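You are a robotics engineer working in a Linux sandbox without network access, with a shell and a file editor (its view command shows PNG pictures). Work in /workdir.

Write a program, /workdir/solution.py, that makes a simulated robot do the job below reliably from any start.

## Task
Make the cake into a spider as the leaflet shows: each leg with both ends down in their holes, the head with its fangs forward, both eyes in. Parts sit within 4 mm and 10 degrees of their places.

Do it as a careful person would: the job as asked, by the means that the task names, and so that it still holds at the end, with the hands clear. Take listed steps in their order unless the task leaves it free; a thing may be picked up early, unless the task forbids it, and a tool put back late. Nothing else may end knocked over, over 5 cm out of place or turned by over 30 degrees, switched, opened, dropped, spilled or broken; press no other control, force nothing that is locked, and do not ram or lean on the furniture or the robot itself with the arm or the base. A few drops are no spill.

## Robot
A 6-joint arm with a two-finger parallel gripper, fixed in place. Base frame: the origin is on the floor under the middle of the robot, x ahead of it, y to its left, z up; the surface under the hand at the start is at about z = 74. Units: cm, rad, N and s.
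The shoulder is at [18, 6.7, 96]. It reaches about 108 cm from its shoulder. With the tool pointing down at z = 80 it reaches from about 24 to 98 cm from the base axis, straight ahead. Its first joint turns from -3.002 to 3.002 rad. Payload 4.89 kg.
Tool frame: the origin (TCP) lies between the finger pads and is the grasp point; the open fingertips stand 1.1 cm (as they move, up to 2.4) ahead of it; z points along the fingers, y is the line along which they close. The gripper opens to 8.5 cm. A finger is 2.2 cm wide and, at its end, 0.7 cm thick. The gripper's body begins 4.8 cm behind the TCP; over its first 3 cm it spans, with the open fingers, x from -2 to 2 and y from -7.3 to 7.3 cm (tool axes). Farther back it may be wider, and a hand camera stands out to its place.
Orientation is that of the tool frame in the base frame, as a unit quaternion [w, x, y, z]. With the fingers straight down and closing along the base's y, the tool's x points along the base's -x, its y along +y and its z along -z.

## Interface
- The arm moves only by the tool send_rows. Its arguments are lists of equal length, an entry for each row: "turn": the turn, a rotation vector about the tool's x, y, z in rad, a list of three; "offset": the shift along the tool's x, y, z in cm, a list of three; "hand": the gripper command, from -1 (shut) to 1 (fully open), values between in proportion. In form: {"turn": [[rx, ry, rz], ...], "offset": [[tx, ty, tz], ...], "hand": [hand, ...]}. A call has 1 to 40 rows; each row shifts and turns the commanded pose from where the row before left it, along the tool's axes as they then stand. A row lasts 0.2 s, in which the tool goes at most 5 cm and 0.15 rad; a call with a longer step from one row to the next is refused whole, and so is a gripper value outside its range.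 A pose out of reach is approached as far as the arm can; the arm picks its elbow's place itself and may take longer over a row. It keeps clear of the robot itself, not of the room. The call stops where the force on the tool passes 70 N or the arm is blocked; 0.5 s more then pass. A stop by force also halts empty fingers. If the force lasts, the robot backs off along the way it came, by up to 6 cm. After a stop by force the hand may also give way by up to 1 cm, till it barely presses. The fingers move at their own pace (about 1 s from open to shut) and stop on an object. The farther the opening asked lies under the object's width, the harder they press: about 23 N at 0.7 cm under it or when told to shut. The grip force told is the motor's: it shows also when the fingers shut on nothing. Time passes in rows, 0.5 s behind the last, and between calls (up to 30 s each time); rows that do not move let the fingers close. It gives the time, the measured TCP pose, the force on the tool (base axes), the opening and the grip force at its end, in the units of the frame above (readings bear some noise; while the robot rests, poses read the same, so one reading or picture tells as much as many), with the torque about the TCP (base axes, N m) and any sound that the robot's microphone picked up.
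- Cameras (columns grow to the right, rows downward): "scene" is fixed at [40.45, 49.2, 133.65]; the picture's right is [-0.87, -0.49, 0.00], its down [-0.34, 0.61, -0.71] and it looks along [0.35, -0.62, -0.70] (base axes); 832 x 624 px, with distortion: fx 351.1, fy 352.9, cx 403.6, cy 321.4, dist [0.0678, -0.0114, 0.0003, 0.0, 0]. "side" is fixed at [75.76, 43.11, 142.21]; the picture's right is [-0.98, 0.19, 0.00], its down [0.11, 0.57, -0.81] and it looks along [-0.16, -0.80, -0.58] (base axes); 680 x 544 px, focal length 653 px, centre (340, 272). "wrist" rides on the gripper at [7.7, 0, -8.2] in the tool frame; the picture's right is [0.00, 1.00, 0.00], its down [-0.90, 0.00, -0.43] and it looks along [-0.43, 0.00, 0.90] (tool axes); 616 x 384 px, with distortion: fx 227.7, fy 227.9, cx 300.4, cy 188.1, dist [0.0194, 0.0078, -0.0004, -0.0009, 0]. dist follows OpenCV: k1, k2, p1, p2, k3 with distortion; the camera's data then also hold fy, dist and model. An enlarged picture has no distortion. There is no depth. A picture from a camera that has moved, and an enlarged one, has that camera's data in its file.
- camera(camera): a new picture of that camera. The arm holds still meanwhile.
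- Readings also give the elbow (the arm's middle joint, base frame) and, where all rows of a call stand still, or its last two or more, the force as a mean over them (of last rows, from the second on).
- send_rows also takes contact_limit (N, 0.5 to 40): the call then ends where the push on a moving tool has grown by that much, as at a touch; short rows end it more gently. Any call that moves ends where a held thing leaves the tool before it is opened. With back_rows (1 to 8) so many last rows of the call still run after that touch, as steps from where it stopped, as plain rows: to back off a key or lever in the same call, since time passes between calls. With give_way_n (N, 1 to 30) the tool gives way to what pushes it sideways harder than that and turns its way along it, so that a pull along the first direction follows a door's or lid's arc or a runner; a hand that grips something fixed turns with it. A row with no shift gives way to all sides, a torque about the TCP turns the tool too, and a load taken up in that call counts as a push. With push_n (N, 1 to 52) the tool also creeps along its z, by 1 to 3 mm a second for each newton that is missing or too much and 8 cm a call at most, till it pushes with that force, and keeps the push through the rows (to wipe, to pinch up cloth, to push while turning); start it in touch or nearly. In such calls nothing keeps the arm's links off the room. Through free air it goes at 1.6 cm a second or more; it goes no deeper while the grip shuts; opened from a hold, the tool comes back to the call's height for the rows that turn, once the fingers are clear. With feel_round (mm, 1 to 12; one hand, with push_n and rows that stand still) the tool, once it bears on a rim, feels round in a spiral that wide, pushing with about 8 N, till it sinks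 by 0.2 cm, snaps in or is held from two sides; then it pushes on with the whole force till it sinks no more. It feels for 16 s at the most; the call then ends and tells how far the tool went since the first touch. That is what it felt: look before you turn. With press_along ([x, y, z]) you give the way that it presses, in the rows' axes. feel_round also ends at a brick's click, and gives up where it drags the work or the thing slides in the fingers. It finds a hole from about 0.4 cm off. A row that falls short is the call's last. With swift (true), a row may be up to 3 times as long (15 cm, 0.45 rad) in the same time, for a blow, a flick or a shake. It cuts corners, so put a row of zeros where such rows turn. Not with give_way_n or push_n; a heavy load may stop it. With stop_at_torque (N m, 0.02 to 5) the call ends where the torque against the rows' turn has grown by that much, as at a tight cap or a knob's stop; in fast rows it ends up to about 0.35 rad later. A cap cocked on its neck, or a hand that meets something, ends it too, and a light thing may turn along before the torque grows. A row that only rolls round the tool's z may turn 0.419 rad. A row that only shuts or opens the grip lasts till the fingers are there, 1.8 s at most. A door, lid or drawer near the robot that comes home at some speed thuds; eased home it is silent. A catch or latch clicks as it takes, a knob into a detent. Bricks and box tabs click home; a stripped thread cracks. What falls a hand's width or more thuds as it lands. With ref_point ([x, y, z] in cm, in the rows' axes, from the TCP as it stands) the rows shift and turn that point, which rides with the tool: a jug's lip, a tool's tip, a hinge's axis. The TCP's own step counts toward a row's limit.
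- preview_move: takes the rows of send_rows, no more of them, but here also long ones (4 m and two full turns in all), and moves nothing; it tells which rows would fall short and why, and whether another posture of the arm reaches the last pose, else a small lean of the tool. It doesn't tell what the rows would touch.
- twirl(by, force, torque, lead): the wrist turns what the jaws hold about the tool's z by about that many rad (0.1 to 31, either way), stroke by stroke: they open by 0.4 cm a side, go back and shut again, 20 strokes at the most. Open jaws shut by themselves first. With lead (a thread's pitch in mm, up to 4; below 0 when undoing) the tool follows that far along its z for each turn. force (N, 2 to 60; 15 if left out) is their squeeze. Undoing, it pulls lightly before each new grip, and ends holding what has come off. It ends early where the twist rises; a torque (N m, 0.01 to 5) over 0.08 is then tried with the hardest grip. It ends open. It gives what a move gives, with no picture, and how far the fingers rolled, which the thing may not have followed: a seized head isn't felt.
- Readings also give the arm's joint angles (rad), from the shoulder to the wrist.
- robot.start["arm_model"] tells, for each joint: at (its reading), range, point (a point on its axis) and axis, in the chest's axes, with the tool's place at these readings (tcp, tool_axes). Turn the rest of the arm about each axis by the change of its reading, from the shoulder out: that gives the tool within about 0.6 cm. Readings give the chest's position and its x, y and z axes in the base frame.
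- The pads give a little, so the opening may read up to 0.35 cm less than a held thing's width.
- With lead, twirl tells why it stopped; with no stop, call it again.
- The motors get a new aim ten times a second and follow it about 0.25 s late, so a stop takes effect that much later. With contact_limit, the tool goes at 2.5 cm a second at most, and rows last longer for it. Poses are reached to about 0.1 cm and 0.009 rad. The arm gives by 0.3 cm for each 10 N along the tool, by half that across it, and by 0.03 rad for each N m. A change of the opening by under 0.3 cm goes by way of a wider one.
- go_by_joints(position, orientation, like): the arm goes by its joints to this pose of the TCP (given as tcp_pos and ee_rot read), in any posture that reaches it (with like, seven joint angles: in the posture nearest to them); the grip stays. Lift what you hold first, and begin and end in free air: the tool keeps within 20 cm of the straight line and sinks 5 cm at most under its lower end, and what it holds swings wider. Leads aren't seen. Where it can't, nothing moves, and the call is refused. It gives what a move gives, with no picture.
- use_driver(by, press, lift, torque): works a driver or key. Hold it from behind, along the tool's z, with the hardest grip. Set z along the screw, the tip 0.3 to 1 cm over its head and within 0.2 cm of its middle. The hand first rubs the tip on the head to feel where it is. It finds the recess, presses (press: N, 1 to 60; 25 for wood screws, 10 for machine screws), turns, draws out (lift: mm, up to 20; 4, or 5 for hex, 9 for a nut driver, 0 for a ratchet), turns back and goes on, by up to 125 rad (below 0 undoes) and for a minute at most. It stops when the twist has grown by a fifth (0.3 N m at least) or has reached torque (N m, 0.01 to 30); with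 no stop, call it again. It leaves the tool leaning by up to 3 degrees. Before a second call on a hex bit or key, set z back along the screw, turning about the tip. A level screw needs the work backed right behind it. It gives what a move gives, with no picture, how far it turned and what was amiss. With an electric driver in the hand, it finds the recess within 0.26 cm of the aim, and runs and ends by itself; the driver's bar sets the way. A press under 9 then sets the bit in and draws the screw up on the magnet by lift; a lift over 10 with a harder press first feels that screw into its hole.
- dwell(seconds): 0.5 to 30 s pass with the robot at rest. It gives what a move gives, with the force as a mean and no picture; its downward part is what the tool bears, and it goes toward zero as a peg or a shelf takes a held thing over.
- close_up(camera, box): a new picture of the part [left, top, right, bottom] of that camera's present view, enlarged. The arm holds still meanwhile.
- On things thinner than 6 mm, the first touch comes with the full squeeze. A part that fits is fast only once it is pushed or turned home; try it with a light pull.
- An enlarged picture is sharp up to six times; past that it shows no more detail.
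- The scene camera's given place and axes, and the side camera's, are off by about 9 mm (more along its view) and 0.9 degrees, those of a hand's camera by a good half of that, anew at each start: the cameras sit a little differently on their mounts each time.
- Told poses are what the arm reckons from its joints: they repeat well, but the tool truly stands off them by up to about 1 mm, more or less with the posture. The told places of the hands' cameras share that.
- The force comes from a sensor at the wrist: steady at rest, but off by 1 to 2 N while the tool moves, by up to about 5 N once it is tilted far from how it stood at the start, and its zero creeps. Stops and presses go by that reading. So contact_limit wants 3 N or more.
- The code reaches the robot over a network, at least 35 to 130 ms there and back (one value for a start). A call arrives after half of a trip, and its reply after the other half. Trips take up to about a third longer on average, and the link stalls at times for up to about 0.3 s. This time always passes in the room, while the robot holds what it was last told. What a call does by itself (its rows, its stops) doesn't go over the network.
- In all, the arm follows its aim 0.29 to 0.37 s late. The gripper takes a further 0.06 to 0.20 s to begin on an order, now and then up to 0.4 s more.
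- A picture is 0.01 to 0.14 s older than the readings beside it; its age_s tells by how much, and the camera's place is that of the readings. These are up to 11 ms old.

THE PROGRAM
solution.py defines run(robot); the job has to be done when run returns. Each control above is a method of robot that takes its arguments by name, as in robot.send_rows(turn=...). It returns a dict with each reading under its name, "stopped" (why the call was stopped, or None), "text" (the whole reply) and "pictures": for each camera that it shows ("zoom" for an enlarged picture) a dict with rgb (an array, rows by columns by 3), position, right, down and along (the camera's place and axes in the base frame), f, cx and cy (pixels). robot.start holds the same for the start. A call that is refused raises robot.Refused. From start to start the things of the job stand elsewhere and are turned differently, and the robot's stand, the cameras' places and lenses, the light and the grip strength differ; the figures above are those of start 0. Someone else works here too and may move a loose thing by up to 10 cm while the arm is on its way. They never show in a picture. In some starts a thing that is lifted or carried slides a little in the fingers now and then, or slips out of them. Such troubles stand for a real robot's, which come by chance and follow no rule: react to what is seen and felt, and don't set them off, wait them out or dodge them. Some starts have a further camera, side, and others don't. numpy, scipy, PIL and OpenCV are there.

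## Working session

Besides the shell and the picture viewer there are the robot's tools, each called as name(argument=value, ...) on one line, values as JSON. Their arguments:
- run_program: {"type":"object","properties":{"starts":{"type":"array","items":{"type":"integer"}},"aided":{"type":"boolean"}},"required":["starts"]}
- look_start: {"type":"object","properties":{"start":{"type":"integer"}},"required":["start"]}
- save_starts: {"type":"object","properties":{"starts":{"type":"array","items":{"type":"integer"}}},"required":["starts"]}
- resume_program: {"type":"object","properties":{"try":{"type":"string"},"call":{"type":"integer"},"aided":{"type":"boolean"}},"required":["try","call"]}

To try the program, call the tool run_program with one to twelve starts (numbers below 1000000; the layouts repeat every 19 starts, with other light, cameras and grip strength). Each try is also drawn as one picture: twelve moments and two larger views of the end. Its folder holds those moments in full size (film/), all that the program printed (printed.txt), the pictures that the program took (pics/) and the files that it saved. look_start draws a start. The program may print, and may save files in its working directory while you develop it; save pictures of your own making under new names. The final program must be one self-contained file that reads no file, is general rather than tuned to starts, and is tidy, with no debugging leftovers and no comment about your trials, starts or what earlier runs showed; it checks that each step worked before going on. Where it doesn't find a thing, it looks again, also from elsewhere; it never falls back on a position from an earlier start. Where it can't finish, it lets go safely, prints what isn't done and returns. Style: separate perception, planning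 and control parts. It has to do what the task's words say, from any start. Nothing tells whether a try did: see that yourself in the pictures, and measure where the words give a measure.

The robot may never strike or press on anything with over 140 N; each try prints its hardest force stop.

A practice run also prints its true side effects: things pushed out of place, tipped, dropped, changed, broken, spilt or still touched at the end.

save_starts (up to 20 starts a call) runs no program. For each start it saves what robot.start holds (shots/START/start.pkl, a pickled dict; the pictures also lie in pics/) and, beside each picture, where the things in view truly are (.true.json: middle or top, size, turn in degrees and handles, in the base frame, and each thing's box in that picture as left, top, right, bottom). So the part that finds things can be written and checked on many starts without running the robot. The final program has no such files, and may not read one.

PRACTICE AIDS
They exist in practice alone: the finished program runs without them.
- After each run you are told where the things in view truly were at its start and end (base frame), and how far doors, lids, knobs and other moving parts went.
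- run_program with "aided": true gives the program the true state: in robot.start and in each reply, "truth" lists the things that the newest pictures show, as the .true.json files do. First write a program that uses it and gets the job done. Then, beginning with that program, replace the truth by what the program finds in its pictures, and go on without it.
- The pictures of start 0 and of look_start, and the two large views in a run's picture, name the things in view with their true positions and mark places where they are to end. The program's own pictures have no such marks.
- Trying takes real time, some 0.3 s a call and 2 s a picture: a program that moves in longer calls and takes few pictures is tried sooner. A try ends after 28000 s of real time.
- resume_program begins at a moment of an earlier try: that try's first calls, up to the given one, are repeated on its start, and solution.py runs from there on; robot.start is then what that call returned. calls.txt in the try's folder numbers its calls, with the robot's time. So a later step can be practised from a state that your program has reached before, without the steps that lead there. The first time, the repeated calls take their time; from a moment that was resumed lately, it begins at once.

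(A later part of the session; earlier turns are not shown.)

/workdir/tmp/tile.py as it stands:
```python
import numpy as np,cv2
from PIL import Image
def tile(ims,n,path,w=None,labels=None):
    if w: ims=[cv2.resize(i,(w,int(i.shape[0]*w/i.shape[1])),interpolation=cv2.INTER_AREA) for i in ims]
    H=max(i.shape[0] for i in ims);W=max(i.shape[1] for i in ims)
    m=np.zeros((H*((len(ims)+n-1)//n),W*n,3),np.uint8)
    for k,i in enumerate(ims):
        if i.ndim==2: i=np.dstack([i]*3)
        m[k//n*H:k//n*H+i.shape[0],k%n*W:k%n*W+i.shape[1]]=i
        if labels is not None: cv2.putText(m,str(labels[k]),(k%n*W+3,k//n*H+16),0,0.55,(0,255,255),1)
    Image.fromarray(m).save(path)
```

```bash
cd /workdir; cat src/30_find.py src/35_scene.py
```

```text
def tint(view, colour):
    """An image, in ratios of brightness, in which things of this colour stand out."""
    red, green, blue = np.log(np.float32(view.rgb) + 10).transpose(2, 0, 1)
    if colour == "green":
        return np.maximum(green - np.maximum(red, blue), 0.05)
    if colour == "purple":
        return np.maximum(np.minimum(blue, red + 0.5) - green, 0.15)
    return np.minimum(green, blue) if colour == "white" else -red


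def disc(diameter):
    return cv2.getStructuringElement(cv2.MORPH_ELLIPSE, (int(diameter) | 1,) * 2)


def round_spots(view, shape, near):
    """Rays to round spots with the shape's colour and size, each with its roundness."""
    shrink = min(1.0, 10 / (shape.radius * view.scale(near)))
    radius = shrink * shape.radius * view.scale(near)
    image = cv2.resize(tint(view, shape.colour), None, fx=shrink, fy=shrink, interpolation=cv2.INTER_AREA)
    image = cv2.morphologyEx(image, cv2.MORPH_CLOSE, disc((1.3 if shape is EYE else 0.3) * radius))
    image = cv2.morphologyEx(image, cv2.MORPH_OPEN, disc(0.8 * radius))
    slopes = np.gradient(cv2.GaussianBlur(image, (0, 0), 0.15 * radius))
    softening = np.hypot(*slopes) + 0.25 / radius
    offsets = np.mgrid[-16:17, -16:17] + 1e-6
    ring = np.exp(-((np.hypot(*offsets) / radius - 1.05) / 0.25) ** 2)
    roundness = -sum(cv2.filter2D(slope / softening, -1, offset / np.hypot(*offsets) * ring / ring.sum())
                     for slope, offset in zip(slopes, offsets))
    roundness *= np.clip((image - np.median(image)) / (0.25 if isinstance(shape, LegShape) else 0.55), 0, 1)
    peaks = np.argwhere((roundness == cv2.dilate(roundness, disc(2 * radius))) & (roundness > 0.35))
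    pixels = (peaks[:, ::-1] + 0.5) / shrink - 0.5
    return [(view.ray(pixel), roundness[tuple(peak)]) for peak, pixel in zip(peaks, pixels)
            if view.clear[int(pixel[1]), int(pixel[0])]]


def crossing(origins, rays):
    """The point nearest to all rays, and its distance from each."""
    across = np.eye(3) - rays[:, :, None] * rays[:, None, :]
    point = np.linalg.solve(across.sum(axis=0) + 1e-9 * np.eye(3), np.einsum("nij,nj->i", across, origins))
    return point, norm(np.cross(point - origins, rays))


def sightings(shape, views, targets):
    """Places over the table where several views agree on a spot like the shape, best first."""
    spots = [(index, *spot) for index, (view, near) in enumerate(zip(views, targets))
             for spot in round_spots(view, shape, near)]
    if not spots:
        return []
    sources, rays, roundness = (np.array(column) for column in zip(*spots))
    origins = np.array([views[index].pose.p for index in sources])
    slack = 0.35 + 0.15 * shape.radius
    groups = []
    for pair in map(list, combinations(range(len(spots)), 2)):
        if sources[pair[0]] != sources[pair[1]] and angle_between(*rays[pair]) > 0.12:
            point, misses = crossing(origins[pair], rays[pair])
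            if misses.max() < slack and 0 < point[2] - TABLE_HEIGHT < 12.5:
                members = np.flatnonzero(norm(np.cross(point - origins, rays)) < 1.5 * slack)
                groups.append((np.sum(roundness[members] - 0.3), members))
    found, used = [], set()
    for score, members in sorted(groups, key=lambda group: -group[0]):
        if used.isdisjoint(members):
            used.update(members)
            found.append((crossing(origins[members], rays[members])[0], score))
    return found


def mark_scores(shape, centre, rotations, views):
    """How well the shape's marks meet small spots of their colour, for each rotation."""
    scores = np.zeros(len(rotations))
    for view, mark in product(views, shape.marks):
        key = (mark.colour, "spots")
        if key not in view.layers:
            scale = view.scale(centre)
            spots = cv2.morphologyEx(cv2.GaussianBlur(tint(view, mark.colour), (0, 0), 1.0),
                                     cv2.MORPH_TOPHAT, disc(1.5 * scale))
            view.layers[key] = (cv2.GaussianBlur(np.minimum(spots, 1.2), (0, 0), 0.2 * scale) - 0.15) * view.clear
        facing = rotations @ mark.facing @ unit(view.pose.p - centre) + 1 - norm(mark.facing)
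        scores += np.clip(3 * facing, 0, 1) * look_up(view.layers[key], view.project(centre + rotations @ mark.point))
    lowest = centre[2] + (rotations[:, 2] @ shape.tips.T).min(axis=1)
    return scores - 10 * np.maximum(TABLE_HEIGHT - 0.3 - lowest, 0)


def patch_middle(shape, centre, views):
    """The middle of the patch of the shape's colour that the views show round this point."""
    rays = []
    for view in views:
        image = cv2.GaussianBlur(tint(view, shape.colour), (0, 0), 1.5)
        pixels = np.dstack(np.indices(image.shape)[::-1])
        out = norm(pixels - view.project(centre)) / (shape.radius * view.scale(centre))
        if not (out < 0.5).any():
            return centre
        cut = 0.6 * np.percentile(image[out < 0.8], 70) + 0.4 * np.median(image[(out > 1.3) & (out < 1.8)])
        patch = (out < 1.7) & (image > cut)
        hull = cv2.moments(cv2.convexHull(np.int32(pixels[patch]))) if patch.any() else {"m00": 0}
        if not hull["m00"]:
            return centre
        rays.append(view.ray(np.array([hull["m10"], hull["m01"]]) / hull["m00"]))
    return crossing(np.array([view.pose.p for view in views]), np.array(rays))[0]


def likely_turns(shape, centre, views):
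    """The three rotations, unlike each other, in which the shape's marks best meet the views."""
    chance = np.random.default_rng(0)
    turns = Rotation.from_quat(chance.normal(size=(12000, 4)))
    for wobble in (0.08, 0.03, 0.0):
        order = np.argsort(-mark_scores(shape, centre, turns.as_matrix(), views))
        turns = turns[np.repeat(order[:300], 10 if wobble else 1)]
        turns = Rotation.from_rotvec(chance.normal(0, wobble, (len(turns), 3))) * turns
    turns, best = turns.as_matrix(), []
    while len(turns) and len(best) < 3:
        best.append(turns[0])
        points = turns @ np.transpose([mark.point for mark in shape.marks])
        turns = turns[np.linalg.norm(points - points[0], axis=1).max(axis=1) > 0.8]
    return best


def recognise(shape, centre, views, blockers=()):
    """The pose, turned any way, in which the shape best fits the views; and how well."""
    fits = []
    for middle in [centre, patch_middle(shape, centre, views)] if shape is HEAD else [centre]:
        for rotation in likely_turns(shape, middle, views):
            thing = Thing(shape, Pose(middle, rotation))
            fits.append((thing, fit(thing, views, [0.5] * 3 + [0.3] * 3, (0.6, 0.4, 0.3, 0.2, 0.15), blockers)))
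            if fits[-1][1] > 0.9:
                return fits[-1]
    return max(fits, key=lambda pair: pair[1])


def spot_stand(views, middle, others):
    """The topper stand near `middle`, or None: a pale oblong that is none of the other solids."""
    total, count = 0, 0
    for view in views:
        red, green, blue = np.log(np.float32(view.rgb) + 10).transpose(2, 0, 1)
        warm = red - blue > 0.25
        pale = np.clip(green - np.median(green[warm]), 0, 0.4) / 0.4 * warm * (red - green < 0.45)
        chart, grid = from_above(view, pale, np.append(middle[:2], TABLE_HEIGHT + STAND.height), 36, 0.3)
        total, count = total + chart, count + view.shows(grid)
    chart = total / np.maximum(count, 1)
    chart[Space(others).distance(grid.reshape(-1, 3)).reshape(chart.shape) < 0.8] = 0
    pose, score = match_oblong(np.float32(chart), grid, *STAND.half, 1.2)
    stand = Thing(STAND, pose)
    return stand if score > 0.3 and fit(stand, views, level(1.0, 0.1), (1.0, 0.5, 0.3), others) > 0.5 else None


def is_bare(view, spot, radius):
    """Whether the view shows one plain surface all round this spot of the table."""
    red, _, blue = np.log(cv2.GaussianBlur(np.float32(view.rgb), (0, 0), 0.2 * view.scale(spot)) + 10).transpose(2, 0, 1)
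    chart, grid = from_above(view, red - blue, spot, radius, 0.3)
    inside = norm(grid - spot) < radius
    return view.shows(grid[inside]).all() and np.ptp(chart[inside]) < 0.25


Match = namedtuple("Match", "pose quality score travel")


def frame_round(part, place=None):
    """Middle and radius of a picture that shows the part, and its place too."""
    ends = np.vstack([0 * Z, part.shape.tips])
    points = part.pose @ ends if place is None else np.vstack([part.pose @ ends, place @ part.shape.tips])
    middle = (points.min(axis=0) + points.max(axis=0)) / 2
    return middle, max(norm(points - middle).max(), part.shape.radius) + 1.5


def knee_slide(leg, view, way):
    """How far along `way` a held leg's knee shows from where it was expected; None if it does not show."""
    image = cv2.GaussianBlur(tint(view, leg.shape.colour), (0, 0), 1.0)
    patch = np.float32(image > image.min() + 0.05)
    face = np.vstack([radius * bearing(2 * np.pi * spaced(16)) for radius in (0.3, 0.5, 0.62)])
    slides = np.arange(-30, 50) * 0.05
    points = leg.pose.p + slides[:, None, None] * way + face @ axes_round(view.pose.p - leg.pose.p).T
    cover = look_up(patch, view.project(points)).mean(axis=1)
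    best = np.argmax(cover - 0.15 * np.abs(slides))
    return slides[best] if cover[best] > 0.5 else None


def fit_in_hand(part, view, tool, blockers, closely):
    """Fits a held part, which may have slid between the pads and swung about the line through them.

    The part is only taken to have moved where the picture clearly says so; small moves
    count only when looking `closely`, which needs a plain background.
    """
    across, expected = tool.R[:, 1], part.pose
    axes = axes_round(Z - across * across[2], np.cross(across, Z))
    ends = np.vstack([0 * Z, part.shape.tips])
    slides, swings = (0, -0.4, 0.4, -0.8, 0.8, 1.3), (0, -0.1, 0.1, -0.2, 0.2, -0.35, 0.35, -0.55, 0.55)
    if isinstance(part.shape, LegShape) and (slid := knee_slide(part, view, axes[:, 2])) is not None:
        expected, slides = expected.shifted(slid * (abs(slid) > 0.2) * axes[:, 2]), (0,)

    def attempt(slide, swing):
        part.pose = Pose(expected.p + slide * axes[:, 2], turn(swing * across) @ expected.R)
        fit(part, [view], [0.06, 0.1, 0.15, 0.03, 0.06, 0.03], (0.4, 0.3, 0.2, 0.12), blockers, axes=axes)
        offsets = measure_edges(part, view, 0.12, blockers)[2]
        found = np.sum(np.abs(offsets) < view.tolerance(part.pose.p))
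        travel = norm(part.pose @ ends - expected @ ends).max()
        return Match(part.pose, found / max(len(offsets), 20), found - 3 * travel, travel)

    best = near = attempt(0, 0)
    if near.quality < (0.85 if closely else 0.55):
        far = max((attempt(*guess) for guess in product(slides, swings)), key=lambda match: match.score)
        if far.score > 1.1 * near.score + 6:
            best = far
    clear = best.quality > 0.5 and (best is not near or closely and best.travel > 0.3)
    part.pose = best.pose if clear or closely and best.quality > 0.8 else expected
    return best.quality

# A place for a part: its pose is given in the frame of the thing that carries it.
Seat = namedtuple("Seat", "label shape carrier pose")


def leaflet_seats():
    """The places of all parts, in the order of the leaflet."""
    seats = []
    for leg in (SHORT_LEG, LONG_LEG):
        for heading in BOARD.leg_headings[leg.name]:
            side = "left" if heading > 0 else "right"
            end = "front" if abs(heading) < np.pi / 2 else "rear"
            pose = Pose.upright(0 * Z, heading) @ Pose(BOARD.hip_radius * X - leg.hip)
            seats.append(Seat(f"{end} {side} {leg.name}", leg, "board", pose))
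    seats.append(Seat("head", HEAD, "board", Pose(BOARD.slot - HEAD.bottom * Z)))
    for side, socket in zip(("left", "right"), HEAD.sockets):
        seats.append(Seat(f"{side} eye", EYE, "head", Pose(socket - EYE.bottom * Z)))
    return seats


def misfit(shape, pose, place):
    """Distance and angle between a part and its place; an eye may spin freely."""
    step = place.step_to(pose)
    return norm(step[:3]), angle_between(pose.R[:, 2], place.R[:, 2]) if shape is EYE else norm(step[3:])


class Scene:
    """What is known to be on the table."""

    def __init__(self, board):
        self.board = board
        self.seats = leaflet_seats()
        self.fitted = {}
        self.loose = []
        self.blocks = []
        self.stand = None
        self.table_height = board.pose.p[2] - BOARD.height
        self.table = box((-300, -300, 0), (300, 300, self.table_height))
        self.station = board.pose @ Pose(-BOARD.height * Z)
        leaflet = Solid(Pose((-26.0, -4.0, 13.0), turn(-0.63 * Y)), np.array([1.0, 28.0, 18.0]))
        self.leaflet = moved(self.station, [leaflet, box((-60, -32, 0), (-25, 24, 14))])

    def carrier(self, seat):
        return self.board if seat.carrier == "board" else self.fitted[seat.carrier]

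    def place(self, seat):
        return self.carrier(seat).pose @ seat.pose

    def open_seats(self, shape=None):
        return [seat for seat in self.seats if seat.label not in self.fitted and shape in (None, seat.shape)]

    def sits(self, seat, part):
        distance, angle = misfit(seat.shape, part.pose, self.place(seat))
        return distance < 0.35 and angle < 0.15

    def unfit(self, seat):
        """Counts the seat as open again, and the seats on its part too."""
        for other in self.seats:
            if seat.label in (other.label, other.carrier) and other.label in self.fitted:
                self.loose.append(self.fitted.pop(other.label))

    def note_fitted(self, seat, part):
        if part in self.loose:
            self.loose.remove(part)
        self.fitted[seat.label] = part

    def move_board(self, pose):
        """Sets the board's pose, and takes along what is fitted to it."""
        change = pose @ self.board.pose.inverse()
        for thing in (self.board, *self.fitted.values()):
            thing.pose = change @ thing.pose

    def solids(self, *without):
        things = (self.board, self.stand, *self.fitted.values(), *self.loose, *self.blocks)
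        return [solid for thing in things if thing is not None and thing not in without for solid in thing.solids]

    def room(self, point, *without):
        """Everything near this point that the hand must keep off."""
        near = [solid for solid in self.solids(*without) if norm(solid.pose.p - point) < 26 + norm(solid.half)]
        return Space([*near, *self.leaflet, self.table])

    def free_spots(self, part):
        """Places on the table, left of the cake, that are far from all known things; the best first."""
        spots = self.station @ np.array(list(product(range(-8, 14, 3), range(22, 56, 3), [0.0])))
        room = Space(self.solids(part) + self.leaflet).distance(spots)
        order = np.argsort(0.03 * norm(spots - self.station @ (0, 40, 0)) - np.minimum(room, 11))
        return [spots[index] for index in order if room[index] > 6]

    def may_hold_part(self, point):
        """False inside the cake, on the leaflet and at a part that is already fitted."""
        return (Space(self.board.solids + self.leaflet).distance(point[None])[0] > 0.3
                and (self.station.inverse() @ point)[0] > -26
                and all(norm(point - part.pose.p) > 1.2 * part.shape.radius for part in self.fitted.values()))

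    def stands(self, part):
        """Whether the part is upright: a leg in a pair of holes, another part on the table."""
        return part.pose.tilt < 0.09 and abs(part.pose.p[2] - self.table_height - part.shape.standing) < 0.35

    def rests(self, part):
        """Whether something could be holding the part up."""
        support = Space([*self.solids(part), self.table])
        gaps = support.distance(part.pose @ np.vstack([0 * Z, part.shape.tips]))
        return self.stands(part) or min(gaps[0] - part.shape.radius, *gaps[1:]) < 1.0

    def set_straight(self, part):
        """Takes the noise out of a standing part's pose, and notes the drying block under a leg."""
        if self.stands(part):
            height = self.table_height + part.shape.standing
            part.pose = Pose.upright(np.append(part.pose.p[:2], height), part.pose.heading)
            if isinstance(part.shape, LegShape) and norm(part.pose.p - self.board.pose.p) > 15:
                pose = part.pose @ Pose(part.shape.hip)
                self.blocks = [block for block in self.blocks if norm(block.pose.p - pose.p) > 3]
                self.blocks.append(Thing(BLOCK, pose))
        elif part.shape is EYE:
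            part.pose = Pose(part.pose.p, axes_round(part.pose.R[:, 2], Z + 1e-3 * X))

    def take_stock(self, views, targets, ignored):
        """Finds the loose parts, the drying blocks and the stand in views of the whole table."""
        known, self.loose = self.loose, []
        for shape in (SHORT_LEG, LONG_LEG, HEAD, EYE):
            if shape is HEAD:
                self.stand = spot_stand(views, self.station @ (25 * Y), self.solids(self.stand))
            wanted = len(self.open_seats(shape))
            earlier = [part for part in known if part.shape is shape]
            ranked = self.candidates(shape, earlier, views, targets, ignored) if wanted else []
            for rank, part in sorted(ranked, key=lambda pair: -pair[0])[:wanted]:
                if rank > 0.55:
                    self.set_straight(part)
                    self.loose.append(part)

    def candidates(self, shape, earlier, views, targets, ignored):
        """Things that may be parts of this shape, each with a rank."""
        def showing(point):
            return [view for view in views if view.shows(point[None])[0]]

        ranked, blockers = [], self.solids(self.stand)
        for part in earlier:
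            again, near = Thing(shape, part.pose), showing(part.pose.p)
            quality = fit(again, near, [0.3] * 3 + [0.05] * 3, (0.5, 0.3, 0.15), blockers) if near else 0.6
            if quality > 0.55:
                ranked.append((quality + 0.5 * bool(near), again))
        for point, score in sightings(shape, views, targets)[:14]:
            if (self.may_hold_part(point) and all(norm(point - other) > 2 for other in ignored)
                    and all(norm(point - part.pose.p) > 1.5 * shape.radius for _, part in ranked)):
                part, quality = recognise(shape, point, showing(point) or views, blockers)
                if self.may_hold_part(part.pose.p) and self.rests(part):
                    ranked.append((quality + 0.5 * min(score, 1.0), part))
        return ranked
```

```bash
cd /workdir; cat src/40_kinematics.py src/45_plan.py src/60_control.py
```

```text
# =============================================================================
# Planning: reach, clearance, routes, viewpoints and grasps
# =============================================================================

class Kinematics:
    """The arm's joints, from the model given at the start."""
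    # Within these joint angles the arm is not stretched out, and clear of itself and of its stand.
    LOW = np.array([-1.84, -np.inf, 0.4, -np.inf, 0.3, -np.inf])
    HIGH = np.array([1.84, np.inf, 2.65, np.inf, 2.55, np.inf])

    def __init__(self, start):
        model = start["arm_model"]
        chest = Pose(start["chest position"], np.transpose(start["chest axes"]))
        self.used = norm(np.array(model["axis"])) > 0.5
        self.home = np.array(model["at"])[self.used]
        self.points = chest @ np.array(model["point"])[self.used]
        self.axes = unit(np.array(model["axis"])[self.used]) @ chest.R.T
        self.tool = chest @ Pose(model["tcp"], turn(turn_vector(np.transpose(model["tool_axes"]))))
        low, high = np.array(model["range"])[self.used].T
        self.low, self.high = np.maximum(low + 0.04, self.LOW), np.minimum(high - 0.04, self.HIGH)
        self.barred = []    # joint angles that the arm would not go to

    def forward(self, joints):
        """The tool's pose, and a point and the direction of each joint's axis."""
        motion, points, axes = Pose(), [], []
        for point, axis, change in zip(self.points, self.axes, joints - self.home):
            points.append(motion @ point)
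            axes.append(motion.R @ axis)
            rotation = turn(change * axis)
            motion = motion @ Pose(point - rotation @ point, rotation)
        return motion @ self.tool, np.array(points), np.array(axes)

    def solve(self, goal):
        """Joint angles for this tool pose in the arm's usual posture, or None."""
        joints = self.home.copy()
        for _ in range(25):
            tool, points, axes = self.forward(joints)
            error = np.append(goal.p - tool.p, 30 * turn_vector(goal.R @ tool.R.T))
            if norm(error) < 0.005:
                joints[5] = (joints[5] + np.pi) % (2 * np.pi) - np.pi
                return joints
            effect = np.hstack([np.cross(axes, tool.p - points), 30 * axes])
            step = np.linalg.solve(effect @ effect.T + np.eye(6), effect @ error)
            joints += step / max(1, np.abs(step[:5]).max() / 0.5)
            joints[2] = max(joints[2], self.low[2] / 2)
        return None

    def reaches(self, pose):
        joints = self.solve(pose)
        return (joints is not None and np.all((self.low < joints) & (joints < self.high))
                and all(norm((joints - barred)[:5]) > 0.2 for barred in self.barred))

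    def bar(self, pose):
        """Takes note that the arm would not go to this pose."""
        if (joints := self.solve(pose)) is not None:
            self.barred.append(joints)

    def within_reach(self, pose):
        """The pose, shifted and turned as little as needed to be reached; or None."""
        outward = unit(pose.p * (1, 1, 0))
        for pull, way, spin in product(np.arange(0, 40, 1.5), (-outward, X, outward), (0, 0.3)):
            nearer = pose.shifted(pull * way).nudged([0, 0, 0, 0, 0, spin])
            if self.reaches(nearer):
                return nearer
        return None

    def between(self, start, goal, shares):
        """Poses along the straight line, turning the way that the wrist can."""
        if norm(start.step_to(goal)[3:]) > 0.05:
            first, last = self.solve(start), self.solve(goal)
            if first is not None and last is not None:
                return [Pose(start.p + s * (goal.p - start.p), self.forward(first + s * (last - first))[0].R)
                        for s in shares]
        return [start.nudged(s * start.step_to(goal)) for s in shares]


def tool_down(heading, lean=0.0):
    """Fingers down and the camera toward `heading`; with lean, the wrist tips that way too."""
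    return axes_round(-Z, bearing(heading)) @ turn(-lean * Y)


def viewpoint(camera, target, heading, slant, distance, lean=0.0):
    """The tool pose that puts the hand camera `slant` off the vertical over the target."""
    eye = target + distance * (np.sin(slant) * bearing(heading) + np.cos(slant) * Z)
    rotation = tool_down(heading, lean)
    return Pose(eye - rotation @ camera.p, rotation)


GAP = 0.5               # between each open finger and the part
STAND_OFF = 6.0         # where the hand looks before it closes in
CARRY_HEIGHT = 13.5     # of the lowest point of hand and part over the table, on the way
FLATTEST = 1.15         # the most that the hand may lean

# A way to grip: the tool's pose in the part's frame, the width gripped, the opening asked
# for, and how little it is liked.
Hold = namedtuple("Hold", "tool width grip cost")
# A way to set a held part in: its turn in its place, and how far over the place it is let go.
Landing = namedtuple("Landing", "spin drop cost")


def hold_at(shape, contact, rotation, bite, cost, offset=0.0, width=None):
    """Fingertips `bite` past the contact point, and `offset` aside along the tool's x."""
    width = width or 2 * shape.radius
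    tool = Pose(contact - rotation @ (offset, 0, fingertip(width) - bite), rotation)
    return Hold(tool, width, width + shape.grip - 2 * shape.radius, cost)


@lru_cache
def holds(shape):
    """The ways to grip a part of this shape."""
    headings = 2 * np.pi * np.arange(24) / 24
    leans = (0, -0.4, -0.6, -0.8, -1.0, -1.3, -1.6, -2.0, -2.4, 0.4, 0.6, 0.8, 1.2, 1.6, 2.0, 2.4)
    if shape is HEAD:
        ways = [hold_at(shape, height * Z, tool_down(heading, lean), bite, 0.2 * max(lean, 0) + cost)
                for heading, lean in product(headings, leans)
                for height, bite, cost in ((0.3, 0.9, 0.0), (0.3, 0.4, 0.15), (-0.5, 0.4, 0.3))]
        fingers = Space(finger_boxes(2 * shape.radius))
        return [hold for hold in ways if fingers.distance(hold.tool.inverse() @ shape.fangs).min() > 0.28]
    if shape is EYE:
        waist, middle = -0.35 * Z, shape.tips[0] + shape.length / 2 * Z
        across = [hold_at(shape, waist, tool_down(heading, lean), bite, 2 * (0.55 - bite) + 0.5 * offset ** 2, offset)
                  for heading, lean, bite, offset
                  in product(headings, leans, (0.55, 0.4, 0.25), (0, 0.35, -0.35, 0.65, -0.65))]
        ways = [axes_round(way, np.cross(side * Z, way)) for way, side in product(bearing(headings), (1, -1))]
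        lengthwise = [hold_at(shape, middle, way, bite, 2.0 - bite, offset, shape.length)
                      for way, bite, offset in product(ways, (0.6, 0.45), (0, 0.3, -0.3))]
        return across + lengthwise
    # Leaning out over the foot gives the camera the best view of it.
    return [hold_at(shape, 0 * Z, tool_down(heading, lean), 1.1, 0.8 * heading + 3 * abs(lean - 0.45))
            for heading, lean in product((0, np.pi), (0, 0.15, 0.3, 0.45, -0.2, -0.4))]


def surface(solid, gap):
    """Points on a box, at most `gap` apart."""
    steps = [np.linspace(-half, half, int(2 * half / gap) + 2) for half in solid.half]
    points = np.array(list(product(*steps)))
    return solid.pose @ points[np.any(np.abs(points) > solid.half - 1e-6, axis=1)]


@lru_cache
def hand_points(width):
    """Points on the hand, open and shut on this width, and the margin that each needs."""
    fine = finger_boxes(width + 2 * GAP)[1:5] + finger_boxes(width - 0.1)[1:3]
    coarse = finger_boxes(width + 2 * GAP)[:1] + finger_boxes(width + 2 * GAP)[5:]
    wrist = box((-4.5, -4.5, -30), (4.5, 4.5, -20))
    groups = [(fine, 0.8, 0.0), (coarse, 1.6, 0.1), (HAND_BOXES, 2.5, 0.6), ([wrist], 5.0, 2.0)]
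    points = [np.vstack([surface(solid, gap) for solid in solids]) for solids, gap, _ in groups]
    return np.vstack(points), np.concatenate([[group[2]] * len(each) for group, each in zip(groups, points)])


def backed_off(tool, distance):
    return tool @ Pose(-distance * Z)


def raised(tool, part_points):
    """The tool over this pose, so high that hand and part pass over everything."""
    hand = np.vstack([surface(solid, 20) for solid in finger_boxes(3.0) + HAND_BOXES] + [part_points])
    return tool.shifted(max(TABLE_HEIGHT + CARRY_HEIGHT - (tool @ hand)[:, 2].min(), 0) * Z)


def clear_of_leaflet(scene, tool):
    """The pose, brought forward till the hand is well off the leaflet."""
    hand = np.vstack([surface(solid, 4.0) for solid in finger_boxes(8.5) + HAND_BOXES])
    while Space(scene.leaflet).distance(tool @ hand).min() < 2.0:
        tool = tool.shifted(scene.station.R[:, 0])
    return tool


def route(kinematics, start, goal, part_points):
    """Waypoints up, across and down."""
    up, over = (kinematics.within_reach(raised(pose, part_points)) or pose for pose in (start, goal))
    turning = kinematics.between(up, over, (0.25, 0.5, 0.75))
    sag = max(raised(pose, part_points).p[2] - pose.p[2] for pose in turning)
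    if sag > 0.5:
        up, over = (kinematics.within_reach(pose.shifted(sag * Z)) or pose for pose in (up, over))
    return [pose for pose, end in ((up, start), (over, goal)) if norm(pose.p - end.p) > 0.2] + [goal]


def resting_poses(shape, pose, spot):
    """Poses in which a part can be put down on this spot of the table: as it lies, or more upright."""
    level_axis = unit(np.cross(pose.R[:, 2], Z)) if np.sin(pose.tilt) > 0.1 else pose.R[:, 1]
    for tilt in (0.0, *((0.8, np.pi / 2) if shape is HEAD else ()), pose.tilt):
        rotation = turn((pose.tilt - tilt) * level_axis) @ pose.R
        depth = 1000 - Space(moved(Pose(R=rotation), shape.solids)).distance(-1000 * Z[None])[0]
        for heading in 2 * np.pi * spaced(12) if tilt <= pose.tilt else ():
            yield Pose(spot + depth * Z, turn(heading * Z) @ rotation)


def leaning(way):
    """The cost of having the fingers point this way."""
    lean = np.arccos(np.clip(-way[..., 2], -1, 1))
    return np.where(lean < FLATTEST, 0.3 * lean + 0.6 * lean ** 2, np.inf)


class Planner:
    """Finds ways to take one part from where it is to a place."""
    ENOUGH, LEAST = 0.45, 0.08      # clearance of the hand

    def __init__(self, kinematics, scene, part):
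        self.kinematics, self.scene, self.part = kinematics, scene, part
        self.rooms, self.known = {}, {}
        self.holds = holds(part.shape)
        self.ways = np.array([hold.tool.R[:, 2] for hold in self.holds])
        self.costs = np.array([hold.cost for hold in self.holds])

    def gap(self, tool, hold):
        cell = tuple(np.round(tool.p / 4))
        if cell not in self.rooms:
            self.rooms[cell] = self.scene.room(tool.p, self.part)
        points, margins = hand_points(hold.width)
        return (self.rooms[cell].distance(tool @ points) - margins).min()

    def effort(self, tool, hold):
        """The cost of having the hand at this pose: infinite if it is out of reach or not clear."""
        key = (hold.width, *np.round([*tool.p, *tool.R.ravel()], 3))
            self.known[key] = np.inf
            clearance = self.ENOUGH
            for pose in (tool, backed_off(tool, 2.0), backed_off(tool, STAND_OFF), tool.shifted(2.5 * Z)):
                clearance = min(clearance, self.gap(pose, hold))
                if clearance < self.LEAST:
                    return np.inf
            high = raised(tool, hold.tool.inverse() @ self.part.shape.tips)
            if all(self.kinematics.reaches(pose) for pose in (tool, backed_off(tool, STAND_OFF), high)):
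                winding = angle_between(tool.R[:, 0] * (1, 1, 0), -tool.p * (1, 1, 0))
                self.known[key] = leaning(tool.R[:, 2]) + 0.02 * winding + 1.5 * (self.ENOUGH - clearance)

    def landing(self, hold, place):
        """The best way to set the part into its place with this hold, or None."""
        shape, best = self.part.shape, None
        spins = 2 * np.pi * np.arange(24) / 24 if shape is EYE else [0.0]
        for drop, angle in product(np.arange(0, shape.peg - 0.55, 0.3), spins):
            if 2 * drop + leaning(hold.tool.R[:, 2]) < (np.inf if best is None else best.cost):
                spin = Pose.upright(0 * Z, angle)
                cost = 2 * drop + self.effort((place @ spin @ hold.tool).shifted(drop * Z), hold)
                if cost < (np.inf if best is None else best.cost):
                    best = Landing(spin, drop, cost)
        return best

    def best_hold(self, start, end, end_cost):
        """The hold with the least cost for taking the part at `start` and having it at `end`, or None."""
        best, best_cost = None, np.inf
        end_bounds = leaning(self.ways @ end.R.T)
        bounds = self.costs + leaning(self.ways @ start.R.T) + end_bounds
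        for index in np.argsort(bounds, kind="stable"):
            if bounds[index] >= best_cost:
                break
            hold = self.holds[index]
            cost = hold.cost + self.effort(start @ hold.tool, hold)
            if cost + end_bounds[index] < best_cost and cost + (extra := end_cost(hold)) < best_cost:
                best, best_cost = hold, cost + extra
        return best

    def direct(self, start, place):
        """The best hold that serves both to take the part at `start` and to set it in, or None."""
        return self.best_hold(start, place, lambda hold: getattr(self.landing(hold, place), "cost", np.inf))

    def shifts(self, start, spot):
        """Holds with which the part can be taken at `start`, each with a pose on this spot of the table."""
        for rest in resting_poses(self.part.shape, start, spot):
            hold = self.best_hold(start, rest, lambda hold: self.effort(rest @ hold.tool, hold))
            if hold is not None:
                yield hold, rest

    def detour(self, spot, place):
        """A hold, and a pose on this spot of the table from which the part is better taken; or None."""
        options = sorted(self.shifts(self.part.pose, spot), key=lambda pair: 10 * pair[1].tilt + pair[0].cost)
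        last = (option for option in options if self.direct(option[1], place))
        last_but_one = (option for option in options
                        if any(self.direct(later, place) for _, later in self.shifts(option[1], spot)))
        return next(chain(last, last_but_one, options), None)


# =============================================================================
# Control: the arm, the fingers and the hand camera
# =============================================================================

class Trouble(Exception):
    """A step did not work out."""


class Slip(Trouble):
    """The robot felt the held part go, and stopped."""


class Arm:
    """Moves the tool and the fingers, and keeps the latest readings."""
    WIDEST = 8.52
    REST = [np.zeros(6)] * 2

    def __init__(self, robot):
        self.robot = robot
        self.kinematics = Kinematics(robot.start)
        self.asked = self.WIDEST
        self.load = np.zeros((0, 3))    # the ends of a held part, in the tool frame
        self.read(robot.start)

    def read(self, reply):
        w, x, y, z = reply["ee_rot"]
        self.tool = Pose(reply["tcp_pos"], Rotation.from_quat([x, y, z, w]).as_matrix())
        self.opening, self.squeeze = reply["opening"], reply["finger_force"]
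        self.stopped = reply["stopped"]

    def send(self, steps, **options):
        """Sends rows of six numbers; False if the robot stopped before their end."""
        hand = float(np.clip(2 * self.asked / self.WIDEST - 1, -1, 1))
        for first in range(0, len(steps), 40):
            rows = np.array(steps[first:first + 40], float)
            try:
                self.read(self.robot.send_rows(offset=rows[:, :3].tolist(), turn=rows[:, 3:].tolist(),
                                               hand=[hand] * len(rows), **options))
            except self.robot.Refused as refusal:
                raise Trouble(f"a move was refused ({refusal})") from refusal
            if self.stopped:
                return False
        return True

    def rows(self, start, goal, stride):
        """Rows that ease in and out along the straight line."""
        fine = [start, *self.kinematics.between(start, goal, np.arange(1, 9) / 8)]
        steps = np.array([a.step_to(b) for a, b in zip(fine, fine[1:])])
        count = int(12 * max(norm(steps[:, :3]).max() / stride, norm(steps[:, 3:]).max() / 0.14)) + 1
        shares = np.arange(1, count + 1) / count
        poses = [start, *self.kinematics.between(start, goal, shares ** 2 * (3 - 2 * shares))]
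        return [a.step_to(b) for a, b in zip(poses, poses[1:])]

    def move(self, *goals, stride=4.5):
        """Goes through the poses, in free air, and comes to rest."""
        steps = [step for start, goal in zip((self.tool, *goals), goals)
                 for step in self.rows(start, goal, stride)]
        if not self.send(steps + self.REST):
            raise (Slip if "left the tool" in self.stopped else Trouble)(f"the arm was stopped ({self.stopped})")
        if norm(self.tool.p - goals[-1].p) > 2:
            self.kinematics.bar(goals[-1])
            raise Trouble("the arm fell short")

    def travel(self, goal):
        """Goes to the pose over everything on the table."""
        self.move(*route(self.kinematics, self.tool, goal, self.load))

    def creep(self, goal, stride, limit, stir=0.0):
        """Goes slowly toward the pose till it pushes with `limit`; gives the distance left.

        With `stir`, it goes round in level circles of that radius on the way.
        """
        step = self.tool.step_to(goal)
        count = int(max(norm(step[:3]) / stride, norm(step[3:]) / 0.04)) + 1
        poses = [self.tool.nudged(step * index / count).shifted(stir * (0 < index < count) * bearing(1.05 * index))
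                 for index in range(count + 1)]
        self.send([a.step_to(b) for a, b in zip(poses, poses[1:])] + self.REST, contact_limit=limit)
        return norm(self.tool.p - goal.p)

    def set_opening(self, opening):
        if abs(opening - self.asked) > 0.01:
            self.asked = opening
            self.send(self.REST)

    def mean_squeeze(self):
        """The grip force, from several readings, as a light grip is hardly above their noise."""
        readings = []
        for _ in range(5):
            self.send(self.REST[:1])
            readings.append(self.squeeze)
        return np.mean(readings)

    def feels_part(self):
        """Whether any of a few readings shows more grip force than empty fingers do."""
        for _ in range(10):
            if self.squeeze > 0.25:
                return True
            self.send(self.REST[:1])
        return False


class HandCamera:
    """Takes enlarged pictures with the camera on the gripper."""

    def __init__(self, robot, arm):
        self.robot, self.arm = robot, arm
        self.mount = Mount()
        self.first = View(robot.start["pictures"]["wrist"], self.mount, arm.tool, arm.opening)
        self.place = arm.tool.inverse() @ self.first.told

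    def look(self, target, radius):
        """A view of what lies within `radius` of the target."""
        lens = self.first
        seen = (self.arm.tool @ self.place).inverse() @ target
        depth = max(seen[2], 1.0)
        share = np.clip(2 * radius * lens.focal[1] / depth / lens.size[1] * norm(seen) / depth, 1 / 6, 1)
        middle = seen[:2] / depth * lens.focal + lens.centre
        corner = np.clip(middle - share * lens.size / 2, 0, (1 - share) * lens.size)
        frame = [int(edge) for edge in (*corner, *(corner + share * lens.size))]
        picture = self.robot.close_up(camera="wrist", box=frame)["pictures"]["zoom"]
        return View(picture, self.mount, self.arm.tool, self.arm.opening)
```

```bash
cd /workdir; cat dev/lib.py dev/ed.py dev/mkres.py dev/resume.py; cat runs/031_start47/trace.txt | tail -60; ls runs/031_start47 runs/031_start47/film
```

```text
import sys,glob,pickle,json,time,os
sys.path.insert(0,'/workdir/tmp')
from tile import tile
def load_src(names=None):
    return ''.join(open(f).read() for f in sorted(glob.glob('/workdir/src/*.py')))
exec(compile(load_src(),'/workdir/tmp/_src.py','exec'))
open('/workdir/tmp/_src.py','w').write(load_src())
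np.set_printoptions(suppress=True,linewidth=200,precision=3)
def tool_of(r):
    q=r['ee_rot']; return Pose(r['tcp_pos'],Rotation.from_quat([*q[1:],q[0]]).as_matrix())
def truths(s):
    out=[]
    for f in sorted(glob.glob(f'/workdir/shots/{s}/pics/*.true.json')):
        d=json.load(open(f)); d=d if isinstance(d,list) else d.get('things',d)
        for t in d:
            if not any(o['name']==t['name'] and o['centre']==t['centre'] for o in out): out.append(t)
    return out
def draw(view,things,k=2,reach=.2,blockers=()):
    im=cv2.resize(view.rgb,None,fx=k,fy=k,interpolation=cv2.INTER_CUBIC)
    for t in things:
        P,N,o=measure_edges(t,view,reach,blockers)
        for q,d in zip(view.project(P),o):
            c=(255,0,0) if np.isnan(d) else (0,255,255) if abs(d)<.05+.6/view.scale(t.pose.p) else (255,0,255)
            cv2.circle(im,tuple(np.round(((q+.5)*k-.5)*8).astype(int)),10,c,-1,cv2.LINE_AA,3)
    return im
DATA={int(f.split('start')[1].split('/')[0]):f for f in glob.glob('/workdir/runs/00[78]_start*/data.pkl')}
def load(s,cal=True):
    d=pickle.load(open(DATA[s],'rb')); m=Mount(); V={}
    for l in d['log']: V.setdefault(l['tag'],[]).append(View(l['pic'],m,Pose(*l['tool']),l['opening']))
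    board=None
    if cal:
        (m.error.p,m.error.R),bp=pickle.load(open(f'/workdir/tmp/cal{s}.pkl','rb')); board=Thing(BOARD,Pose(*bp))
    return V,d['truth'],m,board
def dimfit(make,par,cases,reaches,free,blockers=lambda c:(),sd=.3):
    """cases: list of dict(pose,views,spread,mount_spread); make(par)->shape"""
    for reach in reaches:
        H=np.eye(len(free))/sd**2; g=np.zeros(len(free)); res=[]
        for c in cases:
            th=Thing(make(par),c['pose']); c['q']=fit(th,c['views'],c['spread'],[reach],blockers(c),c.get('ms')); c['pose']=th.pose
            A=[];B=[];D=[]
            for v in c['views']:
                eye=th.pose.inverse()@v.pose.p
                allp=lambda sh: th.pose@np.vstack([e.points for e in sh.edges(eye) if reach<=e.reach])
                P0=allp(th.shape); P,N,o=measure_edges(th,v,reach,blockers(c))
                if not len(P): continue
                idx=np.argmin(norm(P[:,None]-P0[None]),1); ok=~np.isnan(o)
                J=[]
                for k in free:
                    P1=allp(make({**par,k:par[k]+1e-4})); J.append(np.clip(((P1-P0)[idx]*N).sum(1)/1e-4,-20,20) if len(P1)==len(P0) else np.zeros(len(P)))
                A.append(np.array(J).T[ok]); B.append(np.hstack([leverage(th.pose,P,N),-leverage(v.pose,P,N)])[ok]); D.append(o[ok])
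            A,B,D=np.vstack(A),np.vstack(B),np.concatenate(D); w=1/(1+(D/(reach*.3))**2)/.08**2
            S=np.diag(np.concatenate([c['spread'],c.get('ms') or [1e-6]*6])**-2.)
            K=np.linalg.inv((B.T*w)@B+S); AB=(A.T*w)@B
            H+=(A.T*w)@A-AB@K@AB.T; g+=(A.T*w)@D-AB@K@((B.T*w)@D); res.append(np.median(abs(D)))
        st=np.linalg.solve(H,g); par={**par,**{k:par[k]+d for k,d in zip(free,st)}}
        print(reach,round(np.mean(res),4),np.round(np.mean([c['q'] for c in cases]),3))
    print({k:(round(float(par[k]),3),round(float(e),3)) for k,e in zip(free,np.sqrt(np.diag(np.linalg.inv(H))))})
    return par
def true_legs(T):
    out=[]
    for t in T:
        if 'chocolate leg' in t['name']:
            L=LONG_LEG if 'long' in t['name'] else SHORT_LEG; y=np.radians(t['yaw'])
            out.append(Thing(L,Pose.upright(np.array(t['centre'])*[1,1,0]+(-L.hip[0]-L.span/2)*bearing(y)+(80.2-L.hip[2])*Z,y)))
    return out
def wire(view,solids,im=None,k=2,col=(0,255,255)):
    if im is None: im=cv2.resize(view.rgb,None,fx=k,fy=k,interpolation=cv2.INTER_CUBIC)
    for s in solids:
        C=np.array(list(product((-1,1),repeat=3))); u=(view.project(s.pose@(C*(s.half+[s.radius,s.radius,0]+s.fillet)))+.5)*k
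        for i,j in combinations(range(8),2):
            if (C[i]!=C[j]).sum()==1: cv2.line(im,tuple(np.int32(u[i]*8)),tuple(np.int32(u[j]*8)),col,1,cv2.LINE_AA,3)
    return im
from PIL import Image
SHAPES={s.name:s for s in (BOARD,HEAD,EYE,STAND,SHORT_LEG,LONG_LEG)}
class Run:
    def __init__(s,name):
        s.dir=glob.glob(f'/workdir/runs/{name}')[0]; s.log=pickle.load(open(s.dir+'/log.pkl','rb')); s.files=sorted(glob.glob(s.dir+'/pics/*_zoom.png'),key=lambda f:int(os.path.basename(f).split('_')[0]))
        s.mount=Mount(); s.mount.error=Pose(*s.log["fits"][-1]["mount"]); s.fits=s.log['fits']
    def view(s,i):
        d=s.log['views'][i]; v=View({**d['pic'],'rgb':np.array(Image.open(s.files[i]).convert('RGB'))},s.mount,Pose(*d['tool']),d['opening']); v.tool=Pose(*d['tool']); v.truth=d['truth']; v.opening=d['opening']; return v
    def thing(s,f,key='pose'): return Thing(SHAPES[f['shape']],Pose(*f[key]),f['squash'])
    def blockers(s,f): return [Solid(Pose(p,R),h,r,fl,*(d or [round(r,2) in(6.5,.78,2.46,1.7) or round(fl,3) in(3.1,.415)])) for p,R,h,r,fl,*d in f['blockers']]
    def show(s,i,k=1):
        v=s.view(i); im=cv2.resize(v.rgb,None,fx=k,fy=k,interpolation=cv2.INTER_CUBIC); base=im.copy()
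        for f in s.fits:
            if i in f['views'] and f['who']!='spot_stand':
                d=draw(v,[s.thing(f)],k,f['reaches'][-1],s.blockers(f)); m=(d!=base).any(2); im[m]=d[m]
        return im
    def sheet(s,idx,path='/workdir/tmp/a.png',n=3,k=1,marks=True,w=None):
        tile([s.show(i,k) if marks else s.view(i).rgb for i in idx],n,path,w=w,labels=idx)
def targets(vs): return [v.pose.p+v.ray(v.size/2)*(78-v.pose.p[2])/v.ray(v.size/2)[2] for v in vs]
def groups(r,who,n):
    idx=[i for i,v in enumerate(r.log['views']) if v['who']==who]; return [idx[k:k+n] for k in range(0,len(idx)-n+1,n)]
def truth(r,idx,name): 
    out=[]
    for i in idx:
        for t in r.log['views'][i]['truth']:
            if name in t['name'] and t['centre'] not in out: out.append(t['centre'])
    return out
def sub(f,a,b,n=1):
    f='/workdir/'+f; s=open(f).read(); assert s.count(a)>=1,(f,a); open(f,'w').write(s.replace(a,b) if n==0 else s.replace(a,b,n))
def between(f,a,b,new):
    """replace from marker a up to (not including) marker b; b=None: to the end"""
    f='/workdir/'+f; s=open(f).read(); i=s.index(a); j=len(s) if b is None else s.index(b,i+1); open(f,'w').write(s[:i]+new+s[j:])
"""python dev/mkres.py START RUN 'lambda label: ...'"""
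exec(open('/workdir/dev/lib.py').read())
r=Run(sys.argv[2]); T=[]
for i in groups(r,'survey',12)[0]:
    for t in r.log['views'][i]['truth']:
        if t['centre'] not in [o['centre'] for o in T]: T.append(t)
f=[f for f in r.fits if f['who']=='begin'][-1]
B=[((l.pose@Pose(l.shape.hip)).p.tolist(),l.pose.R.tolist()) for l in true_legs(T)]
open('/workdir/tmp/res.py','w').write(f'\nSTART={sys.argv[1]}; DONE={sys.argv[3]}; BLOCKS={B}; MOUNT={[x.tolist() for x in f["mount"]]}; BPOSE={[x.tolist() for x in f["pose"]]}\n'); print(len(B))
os.system('/workdir/build.sh dev/trace.py tmp/res.py dev/resume.py '+' '.join(sys.argv[4:]))

# ---- dev: go on from a resumed moment
RES=dict(start=START,done=DONE)
_lookout_init=Lookout.__init__
def _li(self,robot,arm):
    _lookout_init(self,robot,arm); arm.send(arm.REST); arm.move(arm.tool.shifted(3*Z))
Lookout.__init__=_li
def _begin(self):
    self.camera.mount.error=Pose(*MOUNT); self.scene=Scene(Thing(BOARD,Pose(*BPOSE))); return self.scene
Lookout.begin=_begin
_work=Job.work
def work(self):
    sc=self.scene
    for seat in sc.seats:
        if RES['done'](seat.label): sc.fitted[seat.label]=Thing(seat.shape,sc.place(seat))
    sc.blocks=[Thing(BLOCK,Pose(p,R)) for p,R in BLOCKS]
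    if sc.fitted: self.lookout.review()
    _work(self)
Job.work=work
_run2=run
def run(robot):
    class P:
        start=pickle.load(open(f"/workdir/shots/{RES['start']}/start.pkl",'rb'))
        def __getattr__(s,k): return getattr(robot,k)
    _run2(P())
  fit confirm long leg v58 q=0.97 d=[0.04 0.02 0.  ] r=[-0.1  0.  -0. ]
  creep(0.5, 4.0) left=[0.03 0.1  0.  ] rot=0.4 f=[2.1, 2.8, 0.7] sq=0.1
  creep(0.3, 4.0) left=[-0.03  0.02 -0.06] rot=0.4 f=[1.2, 2.8, 0.7] sq=0.0
  opening 1.58 -> 1.59 sq=1.0 f=[1.8, 2.5, 1.4]
  mean squeeze 1.04
  held long leg v59 q=0.97 d=[0. 0. 0.] r=[0. 0. 0.] z=87.31
  held long leg v60 q=0.89 d=[0. 0. 0.] r=[0. 0. 0.] z=97.55
  fit watch_place cake board v60 q=0.82 d=[ 0.   -0.03  0.  ] r=[0. 0. 0.]
  held long leg v61 q=0.91 d=[-0.01  0.01  0.04] r=[-0.1  0.7  0. ] z=88.37
  fit watch_place cake board v61 q=0.91 d=[0.01 0.01 0.01] r=[0. 0. 0.]
  creep(0.3, 4.0) left=[-0.01  0.01 -0.01] rot=0.3 f=[-0.7, 1.8, -1.1] sq=0.9
  creep(0.2, 4.0, 0.0) left=[-0.02 -0.    0.02] rot=0.2 f=[-1.0, 1.8, 0.4] sq=0.6
  held long leg v62 q=0.84 d=[0. 0. 0.] r=[0. 0. 0.] z=84.78
  fit watch_place cake board v62 q=0.82 d=[-0.    0.01  0.  ] r=[ 0. -0. -0.]
  lower drop=0.0 stir=0.0 ok=True off=[-0.03 -0.   -0.08]
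  opening 2.66 -> 2.68 sq=0.1 f=[-0.6, 2.2, 0.1]
  fit review cake board v63 q=0.84 d=[-0.02  0.02  0.  ] r=[0. 0. 0.]
  fit review short leg v63 q=0.92 d=[-0.    0.   -0.03] r=[ 0.  -0.1 -0. ]
  fit review short leg v63 q=0.89 d=[ 0.   -0.01  0.01] r=[ 0.6  0.2 -0.4]
  fit review short leg v63 q=0.87 d=[-0.01  0.01  0.07] r=[-0.2  0.1 -0.2]
  fit review short leg v63 q=0.95 d=[-0.   -0.    0.04] r=[ 0.4  0.4 -0.8]
  fit review long leg v63 q=0.97 d=[-0.09  0.   -0.06] r=[-0.3  0.3 -0. ]
  fit review long leg v63 q=0.97 d=[-0.08 -0.02  0.02] r=[-0.1  0.1  0.2]
  fit review long leg v63 q=0.94 d=[-0.11 -0.02  0.02] r=[ 0.4  0.1 -0.3]
  fit review long leg v63 q=0.97 d=[-0.1   0.04 -0.  ] r=[-0.1 -0.2 -0.6]
  fit inspect head v66 q=0.91 d=[-0.03 -0.05  0.02] r=[-1.2 -2.6  3.2]
inspect: head [ 50.21 -57.93  76.99] t179
NOTE bare v69 [ 21. -60.  74.] False
NOTE bare v70 [ 16. -52.  74.] False
NOTE bare v71 [ 25. -64.  74.] False
NOTE bare v72 [ 18. -45.  74.] False
NOTE bare v73 [ 31. -62.  74.] True
== shift head t=448.8 call=249 from [ 50.2 -57.9  77. ] to [ 31.2 -62.2  76.5] tilt 92 lean=45
  opening 5.94 -> 5.96 sq=0.0 f=[1.0, 0.7, 0.1]
  fit confirm head v74 q=0.87 d=[ 0.09 -0.03  0.02] r=[ 0.   0.  -0.2]
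  creep(0.5, 4.0) left=[-0.07  0.01  0.01] rot=0.5 f=[-0.5, 3.6, -1.1] sq=0.1
  creep(0.3, 4.0) left=[0.08 0.02 0.02] rot=0.3 f=[-1.0, 3.9, -1.4] sq=0.0
  opening 4.66 -> 4.72 sq=1.5 f=[0.1, 4.2, -0.4]
  mean squeeze 1.00
  held head v75 q=1.00 d=[-0.03 -0.04 -0.01] r=[-0.3  0.7 -0.2] z=79.49
  held head v76 q=0.00 d=[0. 0. 0.] r=[0. 0. 0.] z=79.88
PRINT head: the head is not in the fingers
  opening 5.94 -> 5.96 sq=0.0 f=[3.5, 2.9, 1.4]
  fit spot_stand topper stand v77 q=1.00 d=[-0.12 -0.04  0.01] r=[-0.   0.   0.9]
survey: head [ 26.6 -62.1  75.1] t107; eye [ 40.9 -60.6  76. ] t0; eye [ 33.9 -28.8  76. ] t0 stand=True
  fit inspect head v89 q=0.37 d=[0.42 0.11 0.01] r=[ -1.6 -17.3  -4.8]
PRINT head: no head where it was seen
  fit spot_stand topper stand v92 q=0.99 d=[-0.13 -0.04  0.02] r=[0. 0. 1.]
survey: head [102.6   9.9  76.9] t57; eye [ 33.9 -28.8  76. ] t0; eye [ 40.9 -60.7  76. ] t0 stand=True
  fit inspect head v104 q=0.16 d=[-0.13 -0.06 -0.26] r=[-2.4  8.3 -6.1]
PRINT head: no head where it was seen
  fit spot_stand topper stand v107 q=1.00 d=[-0.12 -0.04  0.02] r=[-0.  0.  1.]
survey: eye [ 40.9 -60.7  76. ] t0; eye [ 33.9 -28.8  76. ] t0 stand=True
PRINT head: no head to take
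  fit spot_stand topper stand v119 q=0.99 d=[-0.12 -0.03  0.01] r=[-0.  0.  1.]
survey: head [ 57.1 -25.3  81.7] t80; eye [ 33.9 -28.8  76. ] t0; eye [ 40.9 -60.6  76. ] t0 stand=True
  fit inspect head v131 q=0.26 d=[0.05 0.01 0.26] r=[-1.9 -2.3  0.2]
PRINT head: no head where it was seen
PRINT Not done: head, left eye, right eye
end t=736.7 cpu=60
runs/031_start47:
calls.txt
film
film.png
log.pkl
pics
printed.txt
solution.py
trace.txt

runs/031_start47/film:
00_0s.png
01_30s.png
02_77s.png
03_100s.png
04_126s.png
05_178s.png
06_228s.png
07_318s.png
08_397s.png
09_490s.png
10_685s.png
11_737s.png
```

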